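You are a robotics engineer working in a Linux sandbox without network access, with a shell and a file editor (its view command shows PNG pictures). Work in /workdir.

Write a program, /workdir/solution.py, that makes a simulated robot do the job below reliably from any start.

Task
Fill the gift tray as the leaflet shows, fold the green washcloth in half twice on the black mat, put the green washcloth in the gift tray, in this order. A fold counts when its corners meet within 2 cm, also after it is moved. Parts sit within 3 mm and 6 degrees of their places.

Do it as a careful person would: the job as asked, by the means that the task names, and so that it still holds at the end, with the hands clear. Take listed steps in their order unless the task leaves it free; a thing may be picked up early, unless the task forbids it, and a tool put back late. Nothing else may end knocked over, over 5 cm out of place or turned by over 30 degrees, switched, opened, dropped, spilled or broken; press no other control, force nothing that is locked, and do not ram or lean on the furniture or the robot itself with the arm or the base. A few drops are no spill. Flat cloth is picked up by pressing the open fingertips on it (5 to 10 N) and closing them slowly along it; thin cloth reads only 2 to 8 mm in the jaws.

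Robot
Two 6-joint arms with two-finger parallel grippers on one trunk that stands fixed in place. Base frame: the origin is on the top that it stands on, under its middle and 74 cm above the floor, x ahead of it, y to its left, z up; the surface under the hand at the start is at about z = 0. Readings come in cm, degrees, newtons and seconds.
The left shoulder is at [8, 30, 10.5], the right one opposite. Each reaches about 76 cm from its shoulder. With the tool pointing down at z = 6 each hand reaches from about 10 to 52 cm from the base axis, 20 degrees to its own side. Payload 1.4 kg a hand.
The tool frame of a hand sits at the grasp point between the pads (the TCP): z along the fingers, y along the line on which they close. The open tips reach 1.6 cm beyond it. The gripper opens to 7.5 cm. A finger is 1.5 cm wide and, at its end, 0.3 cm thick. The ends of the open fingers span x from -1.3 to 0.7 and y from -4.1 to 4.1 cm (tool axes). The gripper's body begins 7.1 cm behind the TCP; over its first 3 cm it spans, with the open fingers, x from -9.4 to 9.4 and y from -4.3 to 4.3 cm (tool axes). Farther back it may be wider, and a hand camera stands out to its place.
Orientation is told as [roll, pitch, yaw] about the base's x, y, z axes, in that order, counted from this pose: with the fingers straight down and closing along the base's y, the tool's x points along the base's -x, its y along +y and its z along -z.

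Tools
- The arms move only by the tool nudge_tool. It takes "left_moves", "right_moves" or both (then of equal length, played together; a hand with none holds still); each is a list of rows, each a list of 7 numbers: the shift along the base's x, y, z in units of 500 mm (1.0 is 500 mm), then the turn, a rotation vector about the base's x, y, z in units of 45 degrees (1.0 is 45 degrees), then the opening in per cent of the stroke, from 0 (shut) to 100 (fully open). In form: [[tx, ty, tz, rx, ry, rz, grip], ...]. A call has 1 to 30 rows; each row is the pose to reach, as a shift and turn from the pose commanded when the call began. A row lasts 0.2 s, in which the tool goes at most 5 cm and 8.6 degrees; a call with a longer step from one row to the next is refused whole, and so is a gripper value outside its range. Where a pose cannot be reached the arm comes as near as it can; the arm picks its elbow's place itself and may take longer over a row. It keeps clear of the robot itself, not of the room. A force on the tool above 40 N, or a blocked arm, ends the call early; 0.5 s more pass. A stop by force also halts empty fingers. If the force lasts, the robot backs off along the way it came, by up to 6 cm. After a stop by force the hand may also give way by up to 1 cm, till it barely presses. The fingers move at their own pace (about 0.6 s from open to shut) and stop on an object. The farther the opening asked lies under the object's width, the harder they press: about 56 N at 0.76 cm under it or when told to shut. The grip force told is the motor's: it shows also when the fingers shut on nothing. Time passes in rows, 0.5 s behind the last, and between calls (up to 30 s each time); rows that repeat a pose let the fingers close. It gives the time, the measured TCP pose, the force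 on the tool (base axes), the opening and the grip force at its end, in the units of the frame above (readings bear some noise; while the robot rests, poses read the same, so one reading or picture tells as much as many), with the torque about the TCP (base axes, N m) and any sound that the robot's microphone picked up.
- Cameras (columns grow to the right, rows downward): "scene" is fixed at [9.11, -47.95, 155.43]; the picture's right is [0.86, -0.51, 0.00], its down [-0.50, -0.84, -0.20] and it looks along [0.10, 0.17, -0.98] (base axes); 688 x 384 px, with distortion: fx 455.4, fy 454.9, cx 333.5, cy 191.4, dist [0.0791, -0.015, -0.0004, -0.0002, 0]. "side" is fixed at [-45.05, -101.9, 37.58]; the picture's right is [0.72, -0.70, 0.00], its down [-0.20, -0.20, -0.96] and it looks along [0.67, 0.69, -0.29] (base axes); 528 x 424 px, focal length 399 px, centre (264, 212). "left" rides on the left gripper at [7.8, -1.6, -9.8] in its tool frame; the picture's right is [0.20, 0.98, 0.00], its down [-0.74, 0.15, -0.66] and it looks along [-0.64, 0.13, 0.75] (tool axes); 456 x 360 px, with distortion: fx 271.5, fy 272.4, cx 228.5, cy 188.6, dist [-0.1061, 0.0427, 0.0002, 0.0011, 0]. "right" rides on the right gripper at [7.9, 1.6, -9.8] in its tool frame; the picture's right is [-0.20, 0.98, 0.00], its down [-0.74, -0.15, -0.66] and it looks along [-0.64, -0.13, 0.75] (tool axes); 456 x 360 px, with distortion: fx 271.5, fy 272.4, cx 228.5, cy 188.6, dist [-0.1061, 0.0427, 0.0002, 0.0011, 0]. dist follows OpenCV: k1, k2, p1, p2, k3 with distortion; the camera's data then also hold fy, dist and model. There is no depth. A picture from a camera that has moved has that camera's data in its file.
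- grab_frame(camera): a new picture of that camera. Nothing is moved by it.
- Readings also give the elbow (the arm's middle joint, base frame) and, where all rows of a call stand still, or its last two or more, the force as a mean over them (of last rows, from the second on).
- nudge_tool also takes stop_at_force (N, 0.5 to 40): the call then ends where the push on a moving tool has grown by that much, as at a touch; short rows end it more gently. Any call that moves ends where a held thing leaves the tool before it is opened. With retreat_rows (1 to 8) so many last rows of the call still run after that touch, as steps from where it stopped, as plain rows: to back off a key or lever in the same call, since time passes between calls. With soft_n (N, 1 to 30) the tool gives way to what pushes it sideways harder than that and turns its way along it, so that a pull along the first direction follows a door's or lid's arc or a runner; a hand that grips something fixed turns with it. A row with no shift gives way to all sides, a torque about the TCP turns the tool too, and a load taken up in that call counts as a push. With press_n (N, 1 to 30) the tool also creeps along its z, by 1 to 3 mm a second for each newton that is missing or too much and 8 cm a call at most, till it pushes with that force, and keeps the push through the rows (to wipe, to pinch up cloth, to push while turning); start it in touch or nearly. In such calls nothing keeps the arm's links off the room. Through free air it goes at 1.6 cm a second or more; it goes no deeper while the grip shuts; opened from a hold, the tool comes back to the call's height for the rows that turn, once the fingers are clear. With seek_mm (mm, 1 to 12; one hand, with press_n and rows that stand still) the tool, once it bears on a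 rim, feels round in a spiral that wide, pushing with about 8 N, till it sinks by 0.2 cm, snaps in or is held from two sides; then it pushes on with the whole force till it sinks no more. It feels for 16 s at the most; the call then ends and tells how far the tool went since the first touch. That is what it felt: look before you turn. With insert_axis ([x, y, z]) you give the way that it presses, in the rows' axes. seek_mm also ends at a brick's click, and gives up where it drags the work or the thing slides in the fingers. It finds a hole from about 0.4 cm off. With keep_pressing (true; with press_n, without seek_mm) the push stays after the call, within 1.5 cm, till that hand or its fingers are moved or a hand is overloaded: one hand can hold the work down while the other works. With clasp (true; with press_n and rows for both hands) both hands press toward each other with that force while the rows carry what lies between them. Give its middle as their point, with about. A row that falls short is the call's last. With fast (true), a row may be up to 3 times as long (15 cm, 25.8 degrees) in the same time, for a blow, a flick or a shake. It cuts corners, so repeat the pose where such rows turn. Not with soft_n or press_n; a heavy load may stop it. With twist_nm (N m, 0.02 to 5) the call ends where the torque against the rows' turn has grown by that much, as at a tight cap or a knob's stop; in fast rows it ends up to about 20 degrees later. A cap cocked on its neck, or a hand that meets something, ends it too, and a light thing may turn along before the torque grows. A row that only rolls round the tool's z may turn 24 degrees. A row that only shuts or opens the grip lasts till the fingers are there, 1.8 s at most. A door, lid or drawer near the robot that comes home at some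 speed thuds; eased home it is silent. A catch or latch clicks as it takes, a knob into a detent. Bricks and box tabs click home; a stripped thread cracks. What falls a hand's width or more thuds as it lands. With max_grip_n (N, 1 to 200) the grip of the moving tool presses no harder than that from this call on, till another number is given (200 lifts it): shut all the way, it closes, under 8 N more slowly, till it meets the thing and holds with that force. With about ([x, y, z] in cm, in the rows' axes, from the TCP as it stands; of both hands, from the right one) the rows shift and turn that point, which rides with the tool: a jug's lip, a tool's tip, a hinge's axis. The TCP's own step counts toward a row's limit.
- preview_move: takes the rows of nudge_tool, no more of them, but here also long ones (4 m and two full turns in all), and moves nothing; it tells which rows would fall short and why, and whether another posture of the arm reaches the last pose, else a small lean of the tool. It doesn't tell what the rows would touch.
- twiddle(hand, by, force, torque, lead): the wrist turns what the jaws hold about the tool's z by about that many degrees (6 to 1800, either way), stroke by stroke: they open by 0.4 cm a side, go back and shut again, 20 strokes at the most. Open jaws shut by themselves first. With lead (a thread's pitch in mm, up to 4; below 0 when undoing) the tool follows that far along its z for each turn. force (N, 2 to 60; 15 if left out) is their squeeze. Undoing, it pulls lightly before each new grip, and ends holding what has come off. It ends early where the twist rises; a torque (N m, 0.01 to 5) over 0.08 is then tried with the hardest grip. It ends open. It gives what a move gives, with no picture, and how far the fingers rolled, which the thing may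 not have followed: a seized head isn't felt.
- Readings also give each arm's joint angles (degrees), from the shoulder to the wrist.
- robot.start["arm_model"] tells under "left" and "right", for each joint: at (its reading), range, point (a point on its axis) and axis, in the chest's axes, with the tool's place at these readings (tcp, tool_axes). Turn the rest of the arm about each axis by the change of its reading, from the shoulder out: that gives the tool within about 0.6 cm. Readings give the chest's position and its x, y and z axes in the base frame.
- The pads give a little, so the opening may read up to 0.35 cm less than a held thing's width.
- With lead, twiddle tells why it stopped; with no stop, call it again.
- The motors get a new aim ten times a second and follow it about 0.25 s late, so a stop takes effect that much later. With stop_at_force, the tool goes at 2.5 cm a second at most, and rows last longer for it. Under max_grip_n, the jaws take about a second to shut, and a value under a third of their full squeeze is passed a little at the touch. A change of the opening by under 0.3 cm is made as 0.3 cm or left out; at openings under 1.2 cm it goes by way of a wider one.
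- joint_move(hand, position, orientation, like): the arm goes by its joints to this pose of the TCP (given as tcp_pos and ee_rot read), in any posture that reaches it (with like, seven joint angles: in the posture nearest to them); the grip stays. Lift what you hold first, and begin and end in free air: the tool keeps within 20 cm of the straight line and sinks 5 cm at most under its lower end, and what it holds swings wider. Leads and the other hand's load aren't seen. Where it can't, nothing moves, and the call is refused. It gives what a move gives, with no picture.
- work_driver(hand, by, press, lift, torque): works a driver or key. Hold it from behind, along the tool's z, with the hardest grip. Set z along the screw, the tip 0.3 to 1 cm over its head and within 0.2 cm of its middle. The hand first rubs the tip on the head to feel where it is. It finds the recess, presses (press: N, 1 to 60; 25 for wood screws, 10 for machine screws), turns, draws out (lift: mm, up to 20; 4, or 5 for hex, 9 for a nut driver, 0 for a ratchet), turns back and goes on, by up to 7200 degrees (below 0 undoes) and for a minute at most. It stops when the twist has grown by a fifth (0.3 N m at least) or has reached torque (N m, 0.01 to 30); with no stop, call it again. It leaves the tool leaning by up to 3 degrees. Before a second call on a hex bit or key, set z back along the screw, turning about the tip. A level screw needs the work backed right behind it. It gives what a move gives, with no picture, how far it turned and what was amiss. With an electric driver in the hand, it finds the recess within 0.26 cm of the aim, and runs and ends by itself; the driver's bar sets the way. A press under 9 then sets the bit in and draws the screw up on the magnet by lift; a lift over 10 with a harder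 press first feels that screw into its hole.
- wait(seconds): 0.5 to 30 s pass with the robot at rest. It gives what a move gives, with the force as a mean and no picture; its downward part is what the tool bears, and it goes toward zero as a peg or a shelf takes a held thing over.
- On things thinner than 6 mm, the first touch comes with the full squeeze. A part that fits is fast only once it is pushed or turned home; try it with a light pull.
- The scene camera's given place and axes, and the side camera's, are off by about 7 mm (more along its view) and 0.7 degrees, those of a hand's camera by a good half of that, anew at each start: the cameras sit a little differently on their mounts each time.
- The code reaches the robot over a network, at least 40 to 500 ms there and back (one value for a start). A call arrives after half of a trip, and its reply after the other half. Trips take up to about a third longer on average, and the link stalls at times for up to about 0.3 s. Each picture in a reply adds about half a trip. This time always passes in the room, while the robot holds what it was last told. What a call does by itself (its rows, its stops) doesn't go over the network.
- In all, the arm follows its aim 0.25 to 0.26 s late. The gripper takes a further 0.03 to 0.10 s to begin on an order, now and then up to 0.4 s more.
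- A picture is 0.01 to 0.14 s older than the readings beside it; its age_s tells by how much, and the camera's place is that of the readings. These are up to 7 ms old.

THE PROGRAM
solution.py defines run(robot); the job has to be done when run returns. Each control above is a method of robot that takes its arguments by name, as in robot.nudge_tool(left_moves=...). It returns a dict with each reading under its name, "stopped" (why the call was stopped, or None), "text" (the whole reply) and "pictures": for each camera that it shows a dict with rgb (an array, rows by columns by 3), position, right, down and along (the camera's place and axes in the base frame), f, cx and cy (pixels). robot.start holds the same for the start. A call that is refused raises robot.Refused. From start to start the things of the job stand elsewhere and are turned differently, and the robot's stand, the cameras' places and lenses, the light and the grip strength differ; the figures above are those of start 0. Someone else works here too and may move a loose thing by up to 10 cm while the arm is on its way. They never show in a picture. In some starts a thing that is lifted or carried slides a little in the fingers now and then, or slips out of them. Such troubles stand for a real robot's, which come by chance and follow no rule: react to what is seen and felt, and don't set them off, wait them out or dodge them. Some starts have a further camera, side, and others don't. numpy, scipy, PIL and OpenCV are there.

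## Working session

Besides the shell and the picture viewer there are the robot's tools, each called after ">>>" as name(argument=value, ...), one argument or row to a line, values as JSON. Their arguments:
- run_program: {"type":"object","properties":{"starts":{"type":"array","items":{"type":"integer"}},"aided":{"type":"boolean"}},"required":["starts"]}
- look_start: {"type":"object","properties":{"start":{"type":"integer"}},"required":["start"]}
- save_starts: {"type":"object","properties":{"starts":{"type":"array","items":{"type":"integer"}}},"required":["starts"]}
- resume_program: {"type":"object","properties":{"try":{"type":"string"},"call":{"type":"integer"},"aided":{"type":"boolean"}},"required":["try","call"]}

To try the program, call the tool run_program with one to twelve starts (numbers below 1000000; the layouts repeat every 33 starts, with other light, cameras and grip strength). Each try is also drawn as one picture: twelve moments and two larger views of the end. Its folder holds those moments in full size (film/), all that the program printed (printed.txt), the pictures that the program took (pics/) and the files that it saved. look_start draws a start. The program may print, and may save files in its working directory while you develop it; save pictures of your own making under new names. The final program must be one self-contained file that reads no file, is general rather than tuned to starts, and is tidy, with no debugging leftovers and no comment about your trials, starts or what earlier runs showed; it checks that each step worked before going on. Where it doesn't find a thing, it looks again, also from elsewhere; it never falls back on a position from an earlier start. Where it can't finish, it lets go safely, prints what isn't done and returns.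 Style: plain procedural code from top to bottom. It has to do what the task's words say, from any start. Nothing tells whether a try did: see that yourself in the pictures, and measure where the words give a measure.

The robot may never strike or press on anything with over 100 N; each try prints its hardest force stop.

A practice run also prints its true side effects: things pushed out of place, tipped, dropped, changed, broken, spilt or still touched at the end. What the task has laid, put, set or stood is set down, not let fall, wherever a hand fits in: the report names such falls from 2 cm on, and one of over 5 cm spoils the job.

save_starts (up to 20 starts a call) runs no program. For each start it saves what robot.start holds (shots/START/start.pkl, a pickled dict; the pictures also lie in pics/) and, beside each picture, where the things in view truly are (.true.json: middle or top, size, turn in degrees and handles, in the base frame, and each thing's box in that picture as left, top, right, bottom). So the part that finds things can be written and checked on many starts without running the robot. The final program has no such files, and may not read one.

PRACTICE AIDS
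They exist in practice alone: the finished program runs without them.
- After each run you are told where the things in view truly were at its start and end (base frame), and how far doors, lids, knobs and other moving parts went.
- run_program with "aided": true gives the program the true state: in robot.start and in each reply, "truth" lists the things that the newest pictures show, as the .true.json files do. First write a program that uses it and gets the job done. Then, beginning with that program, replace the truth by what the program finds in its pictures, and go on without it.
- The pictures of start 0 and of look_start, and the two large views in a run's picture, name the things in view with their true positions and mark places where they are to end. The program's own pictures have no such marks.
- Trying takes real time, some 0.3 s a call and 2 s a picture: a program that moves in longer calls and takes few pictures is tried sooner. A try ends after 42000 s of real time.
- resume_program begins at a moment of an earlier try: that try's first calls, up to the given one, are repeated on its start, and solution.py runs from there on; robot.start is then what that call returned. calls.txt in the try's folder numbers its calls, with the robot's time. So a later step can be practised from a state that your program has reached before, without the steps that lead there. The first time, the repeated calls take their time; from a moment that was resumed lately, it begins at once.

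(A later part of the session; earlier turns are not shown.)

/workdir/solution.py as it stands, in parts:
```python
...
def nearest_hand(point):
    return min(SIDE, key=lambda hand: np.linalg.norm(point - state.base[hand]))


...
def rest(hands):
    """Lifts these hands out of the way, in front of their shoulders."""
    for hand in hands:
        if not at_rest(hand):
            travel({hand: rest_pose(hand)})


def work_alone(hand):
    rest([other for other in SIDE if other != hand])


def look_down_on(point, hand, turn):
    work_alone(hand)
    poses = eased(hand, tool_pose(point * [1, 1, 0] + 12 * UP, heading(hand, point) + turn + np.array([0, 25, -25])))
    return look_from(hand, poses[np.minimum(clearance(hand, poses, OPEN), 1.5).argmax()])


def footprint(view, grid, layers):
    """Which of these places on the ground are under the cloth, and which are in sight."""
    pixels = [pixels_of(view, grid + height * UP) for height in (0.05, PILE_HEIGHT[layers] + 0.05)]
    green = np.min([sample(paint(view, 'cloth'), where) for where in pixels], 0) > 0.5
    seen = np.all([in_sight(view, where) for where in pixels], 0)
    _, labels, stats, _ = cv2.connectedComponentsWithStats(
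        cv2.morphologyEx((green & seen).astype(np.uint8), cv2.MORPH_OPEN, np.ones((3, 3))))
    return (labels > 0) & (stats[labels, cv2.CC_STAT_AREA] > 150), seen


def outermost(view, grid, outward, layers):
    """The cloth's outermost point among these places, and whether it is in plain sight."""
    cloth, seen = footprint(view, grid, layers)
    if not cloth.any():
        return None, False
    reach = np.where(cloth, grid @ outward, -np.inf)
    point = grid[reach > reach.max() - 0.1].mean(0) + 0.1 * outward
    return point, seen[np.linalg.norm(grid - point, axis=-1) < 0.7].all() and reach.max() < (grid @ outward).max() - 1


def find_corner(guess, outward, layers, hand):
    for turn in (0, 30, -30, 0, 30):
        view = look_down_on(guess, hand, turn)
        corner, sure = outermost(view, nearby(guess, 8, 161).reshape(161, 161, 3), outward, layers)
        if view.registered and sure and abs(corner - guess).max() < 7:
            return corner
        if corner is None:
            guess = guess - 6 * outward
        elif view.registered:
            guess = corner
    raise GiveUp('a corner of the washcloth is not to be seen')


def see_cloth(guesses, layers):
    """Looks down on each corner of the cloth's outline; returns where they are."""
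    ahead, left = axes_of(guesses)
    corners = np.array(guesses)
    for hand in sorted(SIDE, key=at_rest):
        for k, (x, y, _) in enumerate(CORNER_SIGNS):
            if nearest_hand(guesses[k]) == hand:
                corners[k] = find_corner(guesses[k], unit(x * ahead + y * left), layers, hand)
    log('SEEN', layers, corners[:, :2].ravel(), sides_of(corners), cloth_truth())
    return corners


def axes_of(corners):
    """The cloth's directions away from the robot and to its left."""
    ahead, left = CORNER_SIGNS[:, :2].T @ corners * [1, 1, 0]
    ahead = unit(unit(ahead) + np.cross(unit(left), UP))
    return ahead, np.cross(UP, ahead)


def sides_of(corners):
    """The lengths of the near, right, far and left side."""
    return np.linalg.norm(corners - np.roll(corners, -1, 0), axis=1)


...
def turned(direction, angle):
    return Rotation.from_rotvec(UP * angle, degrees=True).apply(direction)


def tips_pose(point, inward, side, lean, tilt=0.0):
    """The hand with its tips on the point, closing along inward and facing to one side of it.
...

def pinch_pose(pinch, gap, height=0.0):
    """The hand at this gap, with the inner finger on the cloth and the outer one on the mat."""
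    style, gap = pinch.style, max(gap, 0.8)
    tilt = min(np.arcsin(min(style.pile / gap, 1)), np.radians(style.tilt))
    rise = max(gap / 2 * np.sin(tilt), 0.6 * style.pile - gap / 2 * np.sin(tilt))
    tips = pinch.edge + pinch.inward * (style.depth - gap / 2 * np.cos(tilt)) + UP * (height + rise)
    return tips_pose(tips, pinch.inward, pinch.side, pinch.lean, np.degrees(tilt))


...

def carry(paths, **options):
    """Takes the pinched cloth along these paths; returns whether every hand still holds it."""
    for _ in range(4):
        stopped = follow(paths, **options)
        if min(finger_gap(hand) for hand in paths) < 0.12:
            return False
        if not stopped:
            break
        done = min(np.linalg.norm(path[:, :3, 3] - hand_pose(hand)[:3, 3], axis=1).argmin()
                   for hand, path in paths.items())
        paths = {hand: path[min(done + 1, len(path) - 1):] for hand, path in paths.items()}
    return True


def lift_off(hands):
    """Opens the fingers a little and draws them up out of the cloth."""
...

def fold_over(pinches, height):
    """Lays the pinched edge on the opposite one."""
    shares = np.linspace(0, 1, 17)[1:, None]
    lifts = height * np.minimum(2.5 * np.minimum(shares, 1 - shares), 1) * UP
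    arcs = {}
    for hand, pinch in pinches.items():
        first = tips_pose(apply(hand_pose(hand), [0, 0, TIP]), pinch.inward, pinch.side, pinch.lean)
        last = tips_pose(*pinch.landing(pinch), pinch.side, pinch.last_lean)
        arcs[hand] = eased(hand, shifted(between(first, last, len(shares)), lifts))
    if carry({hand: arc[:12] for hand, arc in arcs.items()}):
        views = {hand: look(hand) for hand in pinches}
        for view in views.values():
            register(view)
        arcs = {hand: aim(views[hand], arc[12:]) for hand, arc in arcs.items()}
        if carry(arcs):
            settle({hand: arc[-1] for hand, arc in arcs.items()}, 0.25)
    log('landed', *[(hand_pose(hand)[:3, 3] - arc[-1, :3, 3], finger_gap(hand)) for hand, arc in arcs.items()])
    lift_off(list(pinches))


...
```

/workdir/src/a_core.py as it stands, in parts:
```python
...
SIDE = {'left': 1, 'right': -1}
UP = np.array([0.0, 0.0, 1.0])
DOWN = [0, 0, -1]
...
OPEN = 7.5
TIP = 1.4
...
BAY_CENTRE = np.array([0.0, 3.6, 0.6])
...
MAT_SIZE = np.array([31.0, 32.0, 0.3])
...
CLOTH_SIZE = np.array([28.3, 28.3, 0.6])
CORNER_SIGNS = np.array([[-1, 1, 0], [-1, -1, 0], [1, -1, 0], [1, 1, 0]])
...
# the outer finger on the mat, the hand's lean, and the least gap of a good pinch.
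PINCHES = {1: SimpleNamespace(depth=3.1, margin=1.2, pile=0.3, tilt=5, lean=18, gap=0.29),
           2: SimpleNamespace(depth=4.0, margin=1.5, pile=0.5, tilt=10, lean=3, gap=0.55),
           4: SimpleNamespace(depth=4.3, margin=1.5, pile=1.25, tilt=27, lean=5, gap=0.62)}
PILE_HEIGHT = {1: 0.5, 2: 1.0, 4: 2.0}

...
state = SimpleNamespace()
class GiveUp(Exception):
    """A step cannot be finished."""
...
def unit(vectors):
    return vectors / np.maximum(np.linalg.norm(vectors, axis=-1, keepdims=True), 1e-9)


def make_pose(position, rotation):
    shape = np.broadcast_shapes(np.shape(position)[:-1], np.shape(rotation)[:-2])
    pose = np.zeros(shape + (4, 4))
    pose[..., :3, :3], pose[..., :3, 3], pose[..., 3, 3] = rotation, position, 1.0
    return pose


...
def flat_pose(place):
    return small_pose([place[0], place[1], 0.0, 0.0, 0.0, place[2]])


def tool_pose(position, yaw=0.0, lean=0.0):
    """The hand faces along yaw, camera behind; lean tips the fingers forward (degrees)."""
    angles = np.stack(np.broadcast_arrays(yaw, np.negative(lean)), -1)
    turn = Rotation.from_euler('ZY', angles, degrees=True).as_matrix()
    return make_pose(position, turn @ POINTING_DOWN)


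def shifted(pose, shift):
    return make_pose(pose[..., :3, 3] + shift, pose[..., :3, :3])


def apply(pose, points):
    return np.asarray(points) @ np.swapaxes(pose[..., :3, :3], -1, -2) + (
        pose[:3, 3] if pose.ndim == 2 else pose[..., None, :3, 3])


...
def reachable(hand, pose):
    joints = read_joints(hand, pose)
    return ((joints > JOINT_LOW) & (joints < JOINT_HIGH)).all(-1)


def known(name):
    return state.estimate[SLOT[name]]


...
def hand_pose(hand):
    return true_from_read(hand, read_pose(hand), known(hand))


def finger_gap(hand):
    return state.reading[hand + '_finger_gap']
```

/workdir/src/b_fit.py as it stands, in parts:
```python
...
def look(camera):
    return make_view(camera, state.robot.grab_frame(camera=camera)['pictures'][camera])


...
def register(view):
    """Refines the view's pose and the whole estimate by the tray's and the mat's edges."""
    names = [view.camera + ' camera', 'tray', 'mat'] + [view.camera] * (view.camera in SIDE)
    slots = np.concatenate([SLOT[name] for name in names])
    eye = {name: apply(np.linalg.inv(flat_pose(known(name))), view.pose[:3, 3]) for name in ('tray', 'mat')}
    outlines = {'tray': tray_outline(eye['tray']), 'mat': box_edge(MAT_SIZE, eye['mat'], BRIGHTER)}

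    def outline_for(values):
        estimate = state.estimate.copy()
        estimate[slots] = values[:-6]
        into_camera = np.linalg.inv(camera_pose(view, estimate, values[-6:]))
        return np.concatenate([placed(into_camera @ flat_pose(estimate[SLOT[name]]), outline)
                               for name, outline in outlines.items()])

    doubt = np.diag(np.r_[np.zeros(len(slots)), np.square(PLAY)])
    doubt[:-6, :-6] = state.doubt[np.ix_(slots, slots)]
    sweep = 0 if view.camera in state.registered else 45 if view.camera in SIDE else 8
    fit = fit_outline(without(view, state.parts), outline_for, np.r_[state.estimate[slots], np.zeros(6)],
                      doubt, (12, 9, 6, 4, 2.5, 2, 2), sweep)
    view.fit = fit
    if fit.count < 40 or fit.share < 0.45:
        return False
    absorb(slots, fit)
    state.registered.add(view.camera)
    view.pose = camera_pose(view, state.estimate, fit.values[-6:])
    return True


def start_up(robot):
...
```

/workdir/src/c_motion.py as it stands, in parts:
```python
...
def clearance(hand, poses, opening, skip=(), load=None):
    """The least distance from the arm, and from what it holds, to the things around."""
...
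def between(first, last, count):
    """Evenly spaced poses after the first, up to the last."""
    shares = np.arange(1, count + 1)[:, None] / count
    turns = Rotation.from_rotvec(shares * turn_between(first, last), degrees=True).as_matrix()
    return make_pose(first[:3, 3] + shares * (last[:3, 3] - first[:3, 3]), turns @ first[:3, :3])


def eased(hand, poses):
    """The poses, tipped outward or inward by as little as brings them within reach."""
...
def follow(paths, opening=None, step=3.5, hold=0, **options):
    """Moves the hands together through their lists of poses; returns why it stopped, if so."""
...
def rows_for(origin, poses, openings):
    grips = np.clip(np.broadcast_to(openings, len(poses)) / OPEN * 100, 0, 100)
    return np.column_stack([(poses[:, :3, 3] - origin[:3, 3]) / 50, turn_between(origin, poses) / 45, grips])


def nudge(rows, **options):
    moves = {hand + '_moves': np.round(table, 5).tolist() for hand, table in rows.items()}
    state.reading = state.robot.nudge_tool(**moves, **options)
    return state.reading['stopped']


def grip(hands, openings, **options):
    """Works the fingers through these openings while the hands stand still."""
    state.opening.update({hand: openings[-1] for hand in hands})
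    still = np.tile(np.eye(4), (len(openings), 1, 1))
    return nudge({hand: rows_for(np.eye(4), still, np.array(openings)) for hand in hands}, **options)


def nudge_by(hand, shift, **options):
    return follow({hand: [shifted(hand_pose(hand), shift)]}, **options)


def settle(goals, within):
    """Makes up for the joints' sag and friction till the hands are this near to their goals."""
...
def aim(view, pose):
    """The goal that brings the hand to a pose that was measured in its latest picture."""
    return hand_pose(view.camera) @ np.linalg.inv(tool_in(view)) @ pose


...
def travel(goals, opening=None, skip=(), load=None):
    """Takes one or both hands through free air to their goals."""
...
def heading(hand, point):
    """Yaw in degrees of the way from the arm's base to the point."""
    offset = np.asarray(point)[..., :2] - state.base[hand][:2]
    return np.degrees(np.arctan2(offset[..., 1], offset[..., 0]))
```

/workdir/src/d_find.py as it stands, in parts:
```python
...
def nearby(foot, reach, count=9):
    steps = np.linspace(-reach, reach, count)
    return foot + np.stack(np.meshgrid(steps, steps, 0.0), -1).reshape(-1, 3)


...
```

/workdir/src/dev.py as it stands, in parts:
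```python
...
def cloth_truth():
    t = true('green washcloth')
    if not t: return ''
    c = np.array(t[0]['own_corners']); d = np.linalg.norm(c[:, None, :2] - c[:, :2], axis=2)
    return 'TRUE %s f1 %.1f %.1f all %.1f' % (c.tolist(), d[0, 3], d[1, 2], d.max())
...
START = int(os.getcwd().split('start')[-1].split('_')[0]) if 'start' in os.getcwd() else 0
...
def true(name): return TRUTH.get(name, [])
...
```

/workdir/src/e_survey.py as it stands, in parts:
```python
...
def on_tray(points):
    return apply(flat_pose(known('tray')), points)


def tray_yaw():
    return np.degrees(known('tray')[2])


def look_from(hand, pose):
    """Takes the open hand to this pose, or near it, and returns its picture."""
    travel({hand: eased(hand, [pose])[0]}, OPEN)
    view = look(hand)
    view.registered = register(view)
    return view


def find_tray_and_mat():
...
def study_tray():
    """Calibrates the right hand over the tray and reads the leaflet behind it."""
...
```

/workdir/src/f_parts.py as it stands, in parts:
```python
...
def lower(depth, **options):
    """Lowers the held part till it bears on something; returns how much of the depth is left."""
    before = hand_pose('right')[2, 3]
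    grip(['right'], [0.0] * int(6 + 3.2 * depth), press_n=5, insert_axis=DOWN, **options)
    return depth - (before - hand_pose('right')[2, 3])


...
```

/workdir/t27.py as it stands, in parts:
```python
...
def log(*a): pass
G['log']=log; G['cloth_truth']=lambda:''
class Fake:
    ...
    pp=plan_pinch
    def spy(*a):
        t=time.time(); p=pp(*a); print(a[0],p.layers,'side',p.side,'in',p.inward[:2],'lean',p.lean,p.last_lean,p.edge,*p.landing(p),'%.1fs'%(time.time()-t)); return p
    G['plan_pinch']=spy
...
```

```bash
cd /workdir && python3 - <<'E'
def sub(f,a,b,n=1):
    s=open(f).read(); assert s.count(a)>=1,(f,a); open(f,'w').write(s.replace(a,b) if n==0 else s.replace(a,b,n))
def repl(f,a,b,new):
    s=open(f).read(); i=s.index(a); j=s.index(b,i) if b else len(s); open(f,'w').write(s[:i]+new+s[j:])
sub('src/b_fit.py',"if fit.count < 40 or fit.share < 0.45:","if fit.count < (40 if sweep else 20) or fit.share < 0.45:")
repl('src/a_core.py',"PINCHES = {","PILE_HEIGHT","""PINCHES = {1: SimpleNamespace(depth=3.2, margin=1.1, pile=0.3, tilt=5, lean=18, gap=0.29),
           2: SimpleNamespace(depth=4.3, margin=1.2, pile=0.5, tilt=10, lean=3, gap=0.55),
           4: SimpleNamespace(depth=4.4, margin=1.3, pile=1.25, tilt=27, lean=5, gap=0.62)}
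""")
sub('src/c_motion.py',"def nudge_by(",'''def press_down(hands, force, rows, **options):
    """Lets the hands sink till they bear with this force, for the time of so many rows."""
    still = np.tile(np.eye(4), (rows, 1, 1))
    return nudge({hand: rows_for(np.eye(4), still, state.opening[hand]) for hand in hands},
                 press_n=force, insert_axis=DOWN, **options)


def nudge_by(''')
sub('src/f_parts.py',"grip(['right'], [0.0] * int(6 + 3.2 * depth), press_n=5, insert_axis=DOWN, **options)","press_down(['right'], 5, int(6 + 3.2 * depth), **options)")
sub('src/e_survey.py',"def tray_yaw():",'''def on_mat(points):
    return apply(flat_pose(known('mat')), points)


def from_mat(points):
    return apply(np.linalg.inv(flat_pose(known('mat'))), points)


def tray_yaw():''')
f='src/g_cloth.py'
repl(f,"def look_down_on","def footprint",'''def look_down_on(point, hand, turn):
    work_alone(hand)
    offset = (point - state.base[hand]) * [1, 1, 0]
    short = np.interp(np.linalg.norm(offset), [20, 40], [0, 2.5])
    poses = eased(hand, tool_pose(point * [1, 1, 0] - short * unit(offset) + 12 * UP,
                                  heading(hand, point) + turn + np.array([0, 25, -25])))
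    return look_from(hand, poses[np.minimum(clearance(hand, poses, OPEN), 1.5).argmax()])


''')
repl(f,"def outermost","def axes_of",'''def outermost(view, grid, outward, layers):
    """The cloth's outermost point among these places, and whether it is in plain sight."""
    cloth, seen = footprint(view, grid, layers)
    if not cloth.any():
        return None, False
    reach = np.where(cloth, grid @ outward, -np.inf)
    point = grid[reach > reach.max() - 0.1].mean(0) + 0.05 * outward
    inside = reach.max() < (grid @ outward).max() - 0.5
    return point, inside and seen[np.linalg.norm(grid - point, axis=-1) < 0.7].all()


def corner_near(view, guess, outward, layers, reach):
    count = int(20 * reach) + 1
    corner, sure = outermost(view, nearby(guess, reach, count).reshape(count, count, 3), outward, layers)
    return corner, sure and abs(corner - guess).max() < reach - 0.5


def find_corner(guess, outward, layers, hand):
    for turn in (0, 30, -30, 0, 30):
        view = look_down_on(guess, hand, turn)
        corner, sure = corner_near(view, guess, outward, layers, 8)
        if view.registered and sure:
            return corner
        if corner is None:
            guess = guess - 6 * outward
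        elif view.registered:
            guess = corner
    raise GiveUp('a corner of the washcloth is not to be seen')


def see_cloth(guesses, layers):
    """Looks down on each corner of the cloth's outline; returns where they are."""
    found = np.zeros((4, 3))
    for hand in sorted(SIDE, key=at_rest):
        for k, outward in enumerate(diagonals_of(guesses)):
            if nearest_hand(guesses[k]) == hand:
                found[k] = from_mat(find_corner(guesses[k], outward, layers, hand))
    log('SEEN', layers, (found + TRUE_MAT())[:, :2].ravel(), sides_of(found), cloth_truth())
    return on_mat(found)


''')
sub(f,"def sides_of",'''def diagonals_of(corners):
    return unit(CORNER_SIGNS[:, :2] @ np.array(axes_of(corners)))


def sides_of''')
repl(f,"def pinch_pose","def carry(",'''def tips_of(hand):
    return apply(hand_pose(hand), [0, 0, TIP])


def pinch_pose(pinch, gap, height=0.0):
    """The hand at this gap, with the inner finger on the cloth and the outer one on the mat.

    As the gap closes the hand leads a little, since the soft arm lags behind.
    """
    style, gap = pinch.style, max(gap, 0.8)
    tilt = min(np.arcsin(min(style.pile / gap, 1)), np.radians(style.tilt))
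    rise = max(gap / 2 * np.sin(tilt), 0.6 * style.pile - gap / 2 * np.sin(tilt))
    back = gap / 2 * np.cos(tilt) - 0.12 * (pinch.opening - gap)
    return tips_pose(pinch.inner - back * pinch.inward + (height + rise) * UP,
                     pinch.inward, pinch.side, pinch.lean, np.degrees(tilt))


def margin_at(edge, inward, style):
    """How far beside the cloth the outer finger can stand without hooking the mat's edge."""
    margins = np.arange(0.45, style.margin + 0.01, 0.05)
    fits = (abs(from_mat(edge - margins[:, None] * inward)) < MAT_SIZE / 2 - 0.45)[:, :2].all(1)
    return margins[fits].max(initial=margins[0])


def landing(pinch):
    """Where the tips go, and their direction there, to lay the source corner on the target."""
    offset, inward = pinch.inner - pinch.source, pinch.inward
    if pinch.folds:
        way = unit(pinch.target - pinch.source)
        offset, inward = offset - 2 * (offset @ way) * way, 2 * (inward @ way) * way - inward
    return pinch.target + offset + pinch.shift, inward


def plan_pinch(hand, layers, edge, inward, **aims):
    """How the hand best stands to pinch the cloth at this point of its edge and to lay it down."""
    style, leans = PINCHES[layers], np.arange(-12, 43, 3)

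    def best_lean(*poses):
        poses = np.array(poses)
        room = clearance(hand, poses.reshape(-1, 4, 4), style.depth + 1).reshape(len(poses), -1).min(0)
        costs = (((leans - style.lean) / 15) ** 2 + 10 * np.maximum(0.8 - room, 0)
                 + 100 * ~reachable(hand, poses).all(0))
        return leans[costs.argmin()], costs.min()

    options = []
    for side, skew in product((1, -1), (0, 10, -10, 20, -20, 30, -30)):
        way = turned(inward, skew)
        pinch = SimpleNamespace(layers=layers, style=style, edge=edge, inward=way, inner=edge + style.depth * way,
                                opening=style.depth + margin_at(edge, way, style), side=side, lean=leans, **aims)
        tips, direction = landing(pinch)
        pinch.lean, first = best_lean(pinch_pose(pinch, pinch.opening + 0.8), pinch_pose(pinch, 0, 1))
        pinch.last_lean, last = best_lean(*(tips_pose(tips + UP * lift, direction, side, leans) for lift in (0, 2)))
        options.append((first + last + (skew / 10) ** 2, pinch))
    cost, pinch = min(options, key=lambda option: option[0])
    if cost > 100:
        raise GiveUp('the washcloth is out of reach')
    return pinch


def hover(pinches):
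    """Brings the open hands just over their edges and measures those anew.

    Returns the pictures, or None if an edge is not where it was seen.
    """
    state.opening.update({hand: pinch.opening for hand, pinch in pinches.items()})
    travel({hand: eased(hand, [pinch_pose(pinch, pinch.opening, 3)])[0] for hand, pinch in pinches.items()})
    views = {hand: look(hand) for hand in pinches}
    along, across = np.meshgrid(np.linspace(-4, 4, 81), np.linspace(-0.5, 0.5, 11))
    for hand, pinch in pinches.items():
        register(views[hand])
        strip = pinch.edge + along[..., None] * pinch.inward + across[..., None] * np.cross(UP, pinch.inward)
        edge, sure = outermost(views[hand], strip, -pinch.inward, pinch.layers)
        off = np.inf if edge is None else (edge - pinch.edge) @ pinch.inward
        log('hover', hand, 'lean', pinch.lean, pinch.last_lean, sure, 'off %.2f open %.2f' % (off, pinch.opening), 'reg %.2f %d' % (views[hand].fit.share, views[hand].fit.count))
        if abs(off) > 1.5:
            return None
        edge = pinch.edge + sure * off * pinch.inward
        pinch.inner = edge + (finger_gap(hand) - margin_at(edge, pinch.inward, pinch.style)) * pinch.inward
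    return views


def close_on(pinches, views):
    """Presses the open fingertips on the cloth and sweeps the outer finger to the inner one."""
    goals = {hand: aim(views[hand], pinch_pose(pinch, pinch.opening, 1.0)) for hand, pinch in pinches.items()}
    follow({hand: [goal] for hand, goal in goals.items()})
    settle(goals, 0.2)
    press_down(pinches, 7, 5, max_grip_n=200)
    log('touch', *[tips_of(hand) - pinch_pose(pinch, pinch.opening)[:3] @ [0, 0, TIP, 1] for hand, pinch in pinches.items()])
    state.opening.update({hand: 0.0 for hand in pinches})
    for _ in range(4):
        count, rows = max(int((max(map(finger_gap, pinches)) - 1.6) / 0.35), 0), {}
        for hand, pinch in pinches.items():
            gaps = np.linspace(finger_gap(hand), min(finger_gap(hand), 1.6), count + 1)
            poses = np.array([pinch_pose(pinch, gap) for gap in [*gaps, gaps[-1]]])
            rows[hand] = rows_for(poses[0], poses[1:], np.r_[gaps[1:], 0])
        if not nudge(rows, press_n=7, insert_axis=DOWN):
            break
    log('pinched', *[(tips_of(hand) - pinch.inner, finger_gap(hand)) for hand, pinch in pinches.items()])


def spread_out(hand, pinch):
    """Lets go with the inner finger standing, so that the outer one smooths the edge flat."""
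    gaps = np.linspace(1.3, pinch.style.depth + 1, 9)
    state.opening[hand] = gaps[-1]
    nudge({hand: rows_for(np.eye(4), make_pose(-(gaps[:, None] - 0.8) / 2 * pinch.inward, np.eye(3)), gaps)})
    log('opened', dev_look(hand))
    follow({hand: eased(hand, [shifted(hand_pose(hand), 7 * UP)])}, step=2)


def take_cloth(pinches):
    """Pinches the cloth with these hands; if one gets no good hold, all let go again."""
    views = hover(pinches)
    if views is None:
        return False
    close_on(pinches, views)
    if all(pinch.style.gap < finger_gap(hand) < 2 for hand, pinch in pinches.items()):
        return True
    for hand, pinch in pinches.items():
        spread_out(hand, pinch)
    return False


''')
repl(f,"def fold_over","",'''def arc_of(hand, pinch, first):
    """The way from the pinch over the cloth to the landing."""
    shares = np.linspace(0, 1, 17)[1:, None]
    last = tips_pose(*landing(pinch), pinch.side, pinch.last_lean)
    lifts = pinch.height * np.minimum(2.5 * np.minimum(shares, 1 - shares), 1)
    return eased(hand, shifted(between(first, last, len(shares)), lifts * UP))


def fold_over(pinches):
    """Lays the pinched edge on the opposite one, which is measured again on the way."""
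    firsts = {hand: tips_pose(tips_of(hand), pinch.inward, pinch.side, pinch.lean) for hand, pinch in pinches.items()}
    if carry({hand: arc_of(hand, pinch, firsts[hand])[:11] for hand, pinch in pinches.items()}):
        arcs = {}
        for hand, pinch in pinches.items():
            view = look(hand)
            if register(view):
                corner, sure = corner_near(view, pinch.target, pinch.outward, pinch.layers, 2.5)
                log('target', hand, sure, corner is not None and corner - pinch.target)
                if sure:
                    pinch.source, pinch.target = pinch.source + corner - pinch.target, corner
                    pinch.inner = pinch.inner + corner - pinch.target
            arcs[hand] = aim(view, arc_of(hand, pinch, firsts[hand])[11:])
        if carry(arcs):
            settle({hand: arc[-1] for hand, arc in arcs.items()}, 0.25)
        log('landed', *[(hand_pose(hand)[:3, 3] - arc[-1, :3, 3], finger_gap(hand)) for hand, arc in arcs.items()])
    lift_off(list(pinches))


def first_fold(corners):
    """Folds the far half onto the near half with both hands; returns the new outline."""
    for _ in range(4):
        ahead, left = axes_of(corners)
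        pinches = {hand: plan_pinch(hand, 1, corners[far] - 1.3 * SIDE[hand] * left, -ahead, folds=True, height=8,
                                    source=corners[far], target=corners[near], outward=diagonals_of(corners)[near],
                                    shift=-1.4 * ahead - inset * left + 1.0 * UP)
                   for hand, near, far, inset in (('left', 0, 3, 0.7), ('right', 1, 2, 0.0))}
        if take_cloth(pinches):
            fold_over(pinches)
            return see_cloth((corners + corners[[0, 1, 1, 0]]) / 2, 2)
        corners = see_cloth(corners, 1)
    raise GiveUp('the washcloth cannot be pinched')


def second_fold(corners):
    """Folds the left half onto the right half with the left hand; returns the new outline."""
    for _ in range(4):
        ahead, left = axes_of(corners)
        work_alone('left')
        pinches = {'left': plan_pinch('left', 2, corners[0] + 6.1 * ahead, -left, folds=True, height=9,
                                      source=corners[0], target=corners[1], outward=diagonals_of(corners)[1],
                                      shift=-0.2 * ahead - 1.6 * left + 1.7 * UP)}
        if take_cloth(pinches):
            fold_over(pinches)
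            return see_cloth((corners + corners[[1, 1, 2, 2]]) / 2, 4)
        corners = see_cloth(corners, 2)
    raise GiveUp('the folded washcloth cannot be pinched')


def lay_in_bay(hand, pinch):
    """Lifts the pinched edge high over the tray's wall and draws it down onto the bay's floor."""
    first, (last, inward), height = tips_of(hand), landing(pinch), pinch.height
    across = np.cross(inward, UP) * ((last - first) @ np.cross(inward, UP))
    steps = [(first + 0.15 * across, height / 2 + 1, pinch.style.tilt), (first + 0.5 * across - inward, height, 20),
             (first + across - 5 * inward, height, 15), (last + 8 * inward, height, 15),
             (last + 4 * inward, 0.7 * height + 0.5, 12), (last + 1.5 * inward, 3.2, 8), (last, last[2], 5)]
    path = eased(hand, [tips_pose(point * [1, 1, 0] + level * UP, inward, pinch.side, pinch.last_lean, tilt)
                        for point, level, tilt in steps])
    if carry({hand: path[:4]}, step=2) and carry({hand: path[4:]}, step=2):
        press_down([hand], 4, 2)
    log('laid', tips_of(hand) - last, finger_gap(hand), dev_look(hand))
    spread_out(hand, pinch)


def put_in_tray(corners):
    """Takes the folded cloth by its loose corners and lays it in the bay; returns its outline."""
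    goals = on_tray(BAY_CENTRE + CORNER_SIGNS * 6.7)
    for _ in range(4):
        ahead, left = axes_of(corners)
        hand = 'right' if np.linalg.norm(corners[1] - state.base['right']) < 35 else 'left'
        work_alone(hand)
        pinch = plan_pinch(hand, 4, corners[1] + OFF[0] * ahead, left, folds=False, height=9,
                           source=corners[1], target=goals[1], shift=0.3 * ahead - 0.5 * left + 1.3 * UP)
        if take_cloth({hand: pinch}):
            lay_in_bay(hand, pinch)
            return see_cloth(goals, 4)
        corners = see_cloth(corners, 4)
    raise GiveUp('the folded washcloth cannot be pinched')


def fold_and_pack():
    corners = see_cloth(on_mat(CORNER_SIGNS * CLOTH_SIZE / 2 + UP * MAT_SIZE[2]), 1)
    put_in_tray(second_fold(first_fold(corners)))


OFF = [3.0]
''')
sub(f,"""                    pinch.source, pinch.target = pinch.source + corner - pinch.target, corner
                    pinch.inner = pinch.inner + corner - pinch.target
""","""                    pinch.target = corner
""")
E
cat >> src/dev.py <<'E'
def TRUE_MAT(): return np.array([29.8, 1.5 + 30 * (START % 33 in (13, 19, 24)), 0])
def dev_look(hand): look(hand); return ''
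E
cat > src/x7.py <<'E'
VARS = [(4.4, 3.6, 27, 1.25, 'press'), (3.4, 2.6, 33, 1.5, 'press'), (4.4, 2.4, 27, 1.25, 'press'), (3.9, 3.6, 36, 2.0, 'press'), (3.9, 2.6, 30, 1.25, 'air'), (2.9, 3.1, 36, 1.6, 'press')]
ORDER = [0, 1, 2, 4, 5, 6, 7, 8, 9, 13, 19, 24]
def own(): return np.array(true('green washcloth')[0]['own_corners'])
def use(v):
    d, off, t, pile, rel = VARS[v]; PINCHES[4] = SimpleNamespace(depth=d, margin=1.3, pile=pile, tilt=t, lean=5, gap=0.1); OFF[0] = off; return rel
def result(v, k, a, gap):
    b = own(); dl = (b - b.mean(0) - a + a.mean(0))[:, :2]; sp = lambda c: np.linalg.norm(c[:, None, :2] - c[:, :2], axis=2).max()
    log('RES v%d k%d s%d gap %.2f spread %.1f -> %.1f' % (v, k, START, gap, sp(a), sp(b)), 'd', dl.round(1).ravel(), 'z', b[:, 2])
def MAIN(robot):
    start_up(robot); find_tray_and_mat(); study_tray(); n = ORDER.index(START)
    corners = second_fold(first_fold(see_cloth(on_mat(CORNER_SIGNS * CLOTH_SIZE / 2 + UP * MAT_SIZE[2]), 1)))
    hand = 'right' if np.linalg.norm(corners[1] - state.base['right']) < 35 else 'left'; work_alone(hand)
    for k in range(3):
        v = (n + k * (1 + 2 * (n // 6))) % 6 if n < 6 else (n - k) % 6; rel = use(v); a = own(); ahead, left = axes_of(corners); TAG[0] = 'v%d k%d' % (v, k)
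        pinch = plan_pinch(hand, 4, corners[1] + OFF[0] * ahead, left, folds=False, height=9, source=corners[1], target=corners[1], shift=0.5 * ahead + 0.3 * left + (1.3 if rel == 'press' else 1.7) * UP)
        if take_cloth({hand: pinch}):
            first, (last, u) = tips_of(hand), landing(pinch)
            steps = [(first + 1.5 * u, 5.5, pinch.style.tilt), (last + 7 * u, 9, 15), (last + 4 * u, 6.8, 12), (last + 1.5 * u, 3.0, 8), (last, last[2], 5)]
            path = eased(hand, [tips_pose(p * [1, 1, 0] + z * UP, u, pinch.side, pinch.last_lean, t) for p, z, t in steps])
            carry({hand: path[:2]}, step=2); dev_look(hand); carry({hand: path[2:]}, step=2)
            if rel == 'press': press_down([hand], 4, 2)
            gap = finger_gap(hand); dev_look(hand); spread_out(hand, pinch)
            corners = corners + find_corner(corners[1], diagonals_of(corners)[1], 4, hand) - corners[1]; result(v, k, a, gap)
    TAG[0] = ''; v = (0, 1, 2, 3, 5, 2)[(n + 3) % 6]; use(v); a = own(); put_in_tray(corners); result(v, 3, a, 0)
    rest(SIDE); look('scene')
E
sed -i "s/G\['log'\]=log;/G['log']=log; G['TRUE_MAT']=lambda:0; G['dev_look']=lambda h:0;/; s/\*p.landing(p)/p.opening,*landing(p)/; s/def spy(\*a):/def spy(*a,**k):/; s/p=pp(\*a)/p=pp(*a,**k)/" t27.py; python3 t27.py; ./build.sh dev x7.py
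```

```text
start 0
left 1 side 1 in [-1.  0.] lean 18 18 [43.95 14.35  0.3 ] 4.1 [17.45 13.65  1.3 ] [-1.  0.  0.] 0.3s
right 1 side -1 in [-1.  0.] lean 18 18 [ 43.95 -11.35   0.3 ] 4.1 [ 17.45 -11.35   1.3 ] [-1.  0.  0.] 0.3s
left 2 side 1 in [ 0. -1.] lean 3 3 [21.75 15.65  0.3 ] 5.5 [21.55 -9.95  2.  ] [ 0. -1.  0.] 0.3s
right 4 side -1 in [-0.  1.] lean 6 6 [ 18.65 -12.65   0.3 ] 5.7 [ 25.4 -31.2   1.9] [-0.  1.  0.] 0.3s
   ['spread_out', 'lay_in_bay'] right 9 clear 0.8 at [ 25.25 -33.62   2.29] 
   ['spread_out', 'lay_in_bay'] right 4 clear 1.4 at [ 25.25 -33.62   4.04] 
time [107.20000000000002]
start 13
left 1 side -1 in [-1.  0.] lean 18 18 [43.95 44.35  0.3 ] 4.1 [17.45 43.65  1.3 ] [-1.  0.  0.] 0.3s
right 1 side -1 in [-0.94  0.34] lean 36 18 [43.95 18.65  0.3 ] 4.15 [17.26 19.74  1.3 ] [-0.94 -0.34  0.  ] 0.3s
   ['close_on', 'take_cloth'] right 1 clear 1.3 at [42.68 18.24  2.58] 
   ['press_down', 'close_on'] right 5 clear 1.2 at [42.68 18.24  2.03] 
   ['close_on', 'take_cloth'] right 8 clear 1.4 at [42.48 18.31  2.03] 
left 2 side 1 in [ 0. -1.] lean 3 3 [21.75 45.65  0.3 ] 5.5 [21.55 20.05  2.  ] [ 0. -1.  0.] 0.3s
left 4 side -1 in [0. 1.] lean 6 6 [18.65 17.35  0.3 ] 5.7 [25.4 -1.2  1.9] [0. 1. 0.] 0.3s
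   ['spread_out', 'lay_in_bay'] left 9 clear 0.8 at [25.25 -3.62  2.29] 
   ['spread_out', 'lay_in_bay'] left 4 clear 1.4 at [25.25 -3.62  4.04] 
time [108.10000000000001]
built 1784 lines
```

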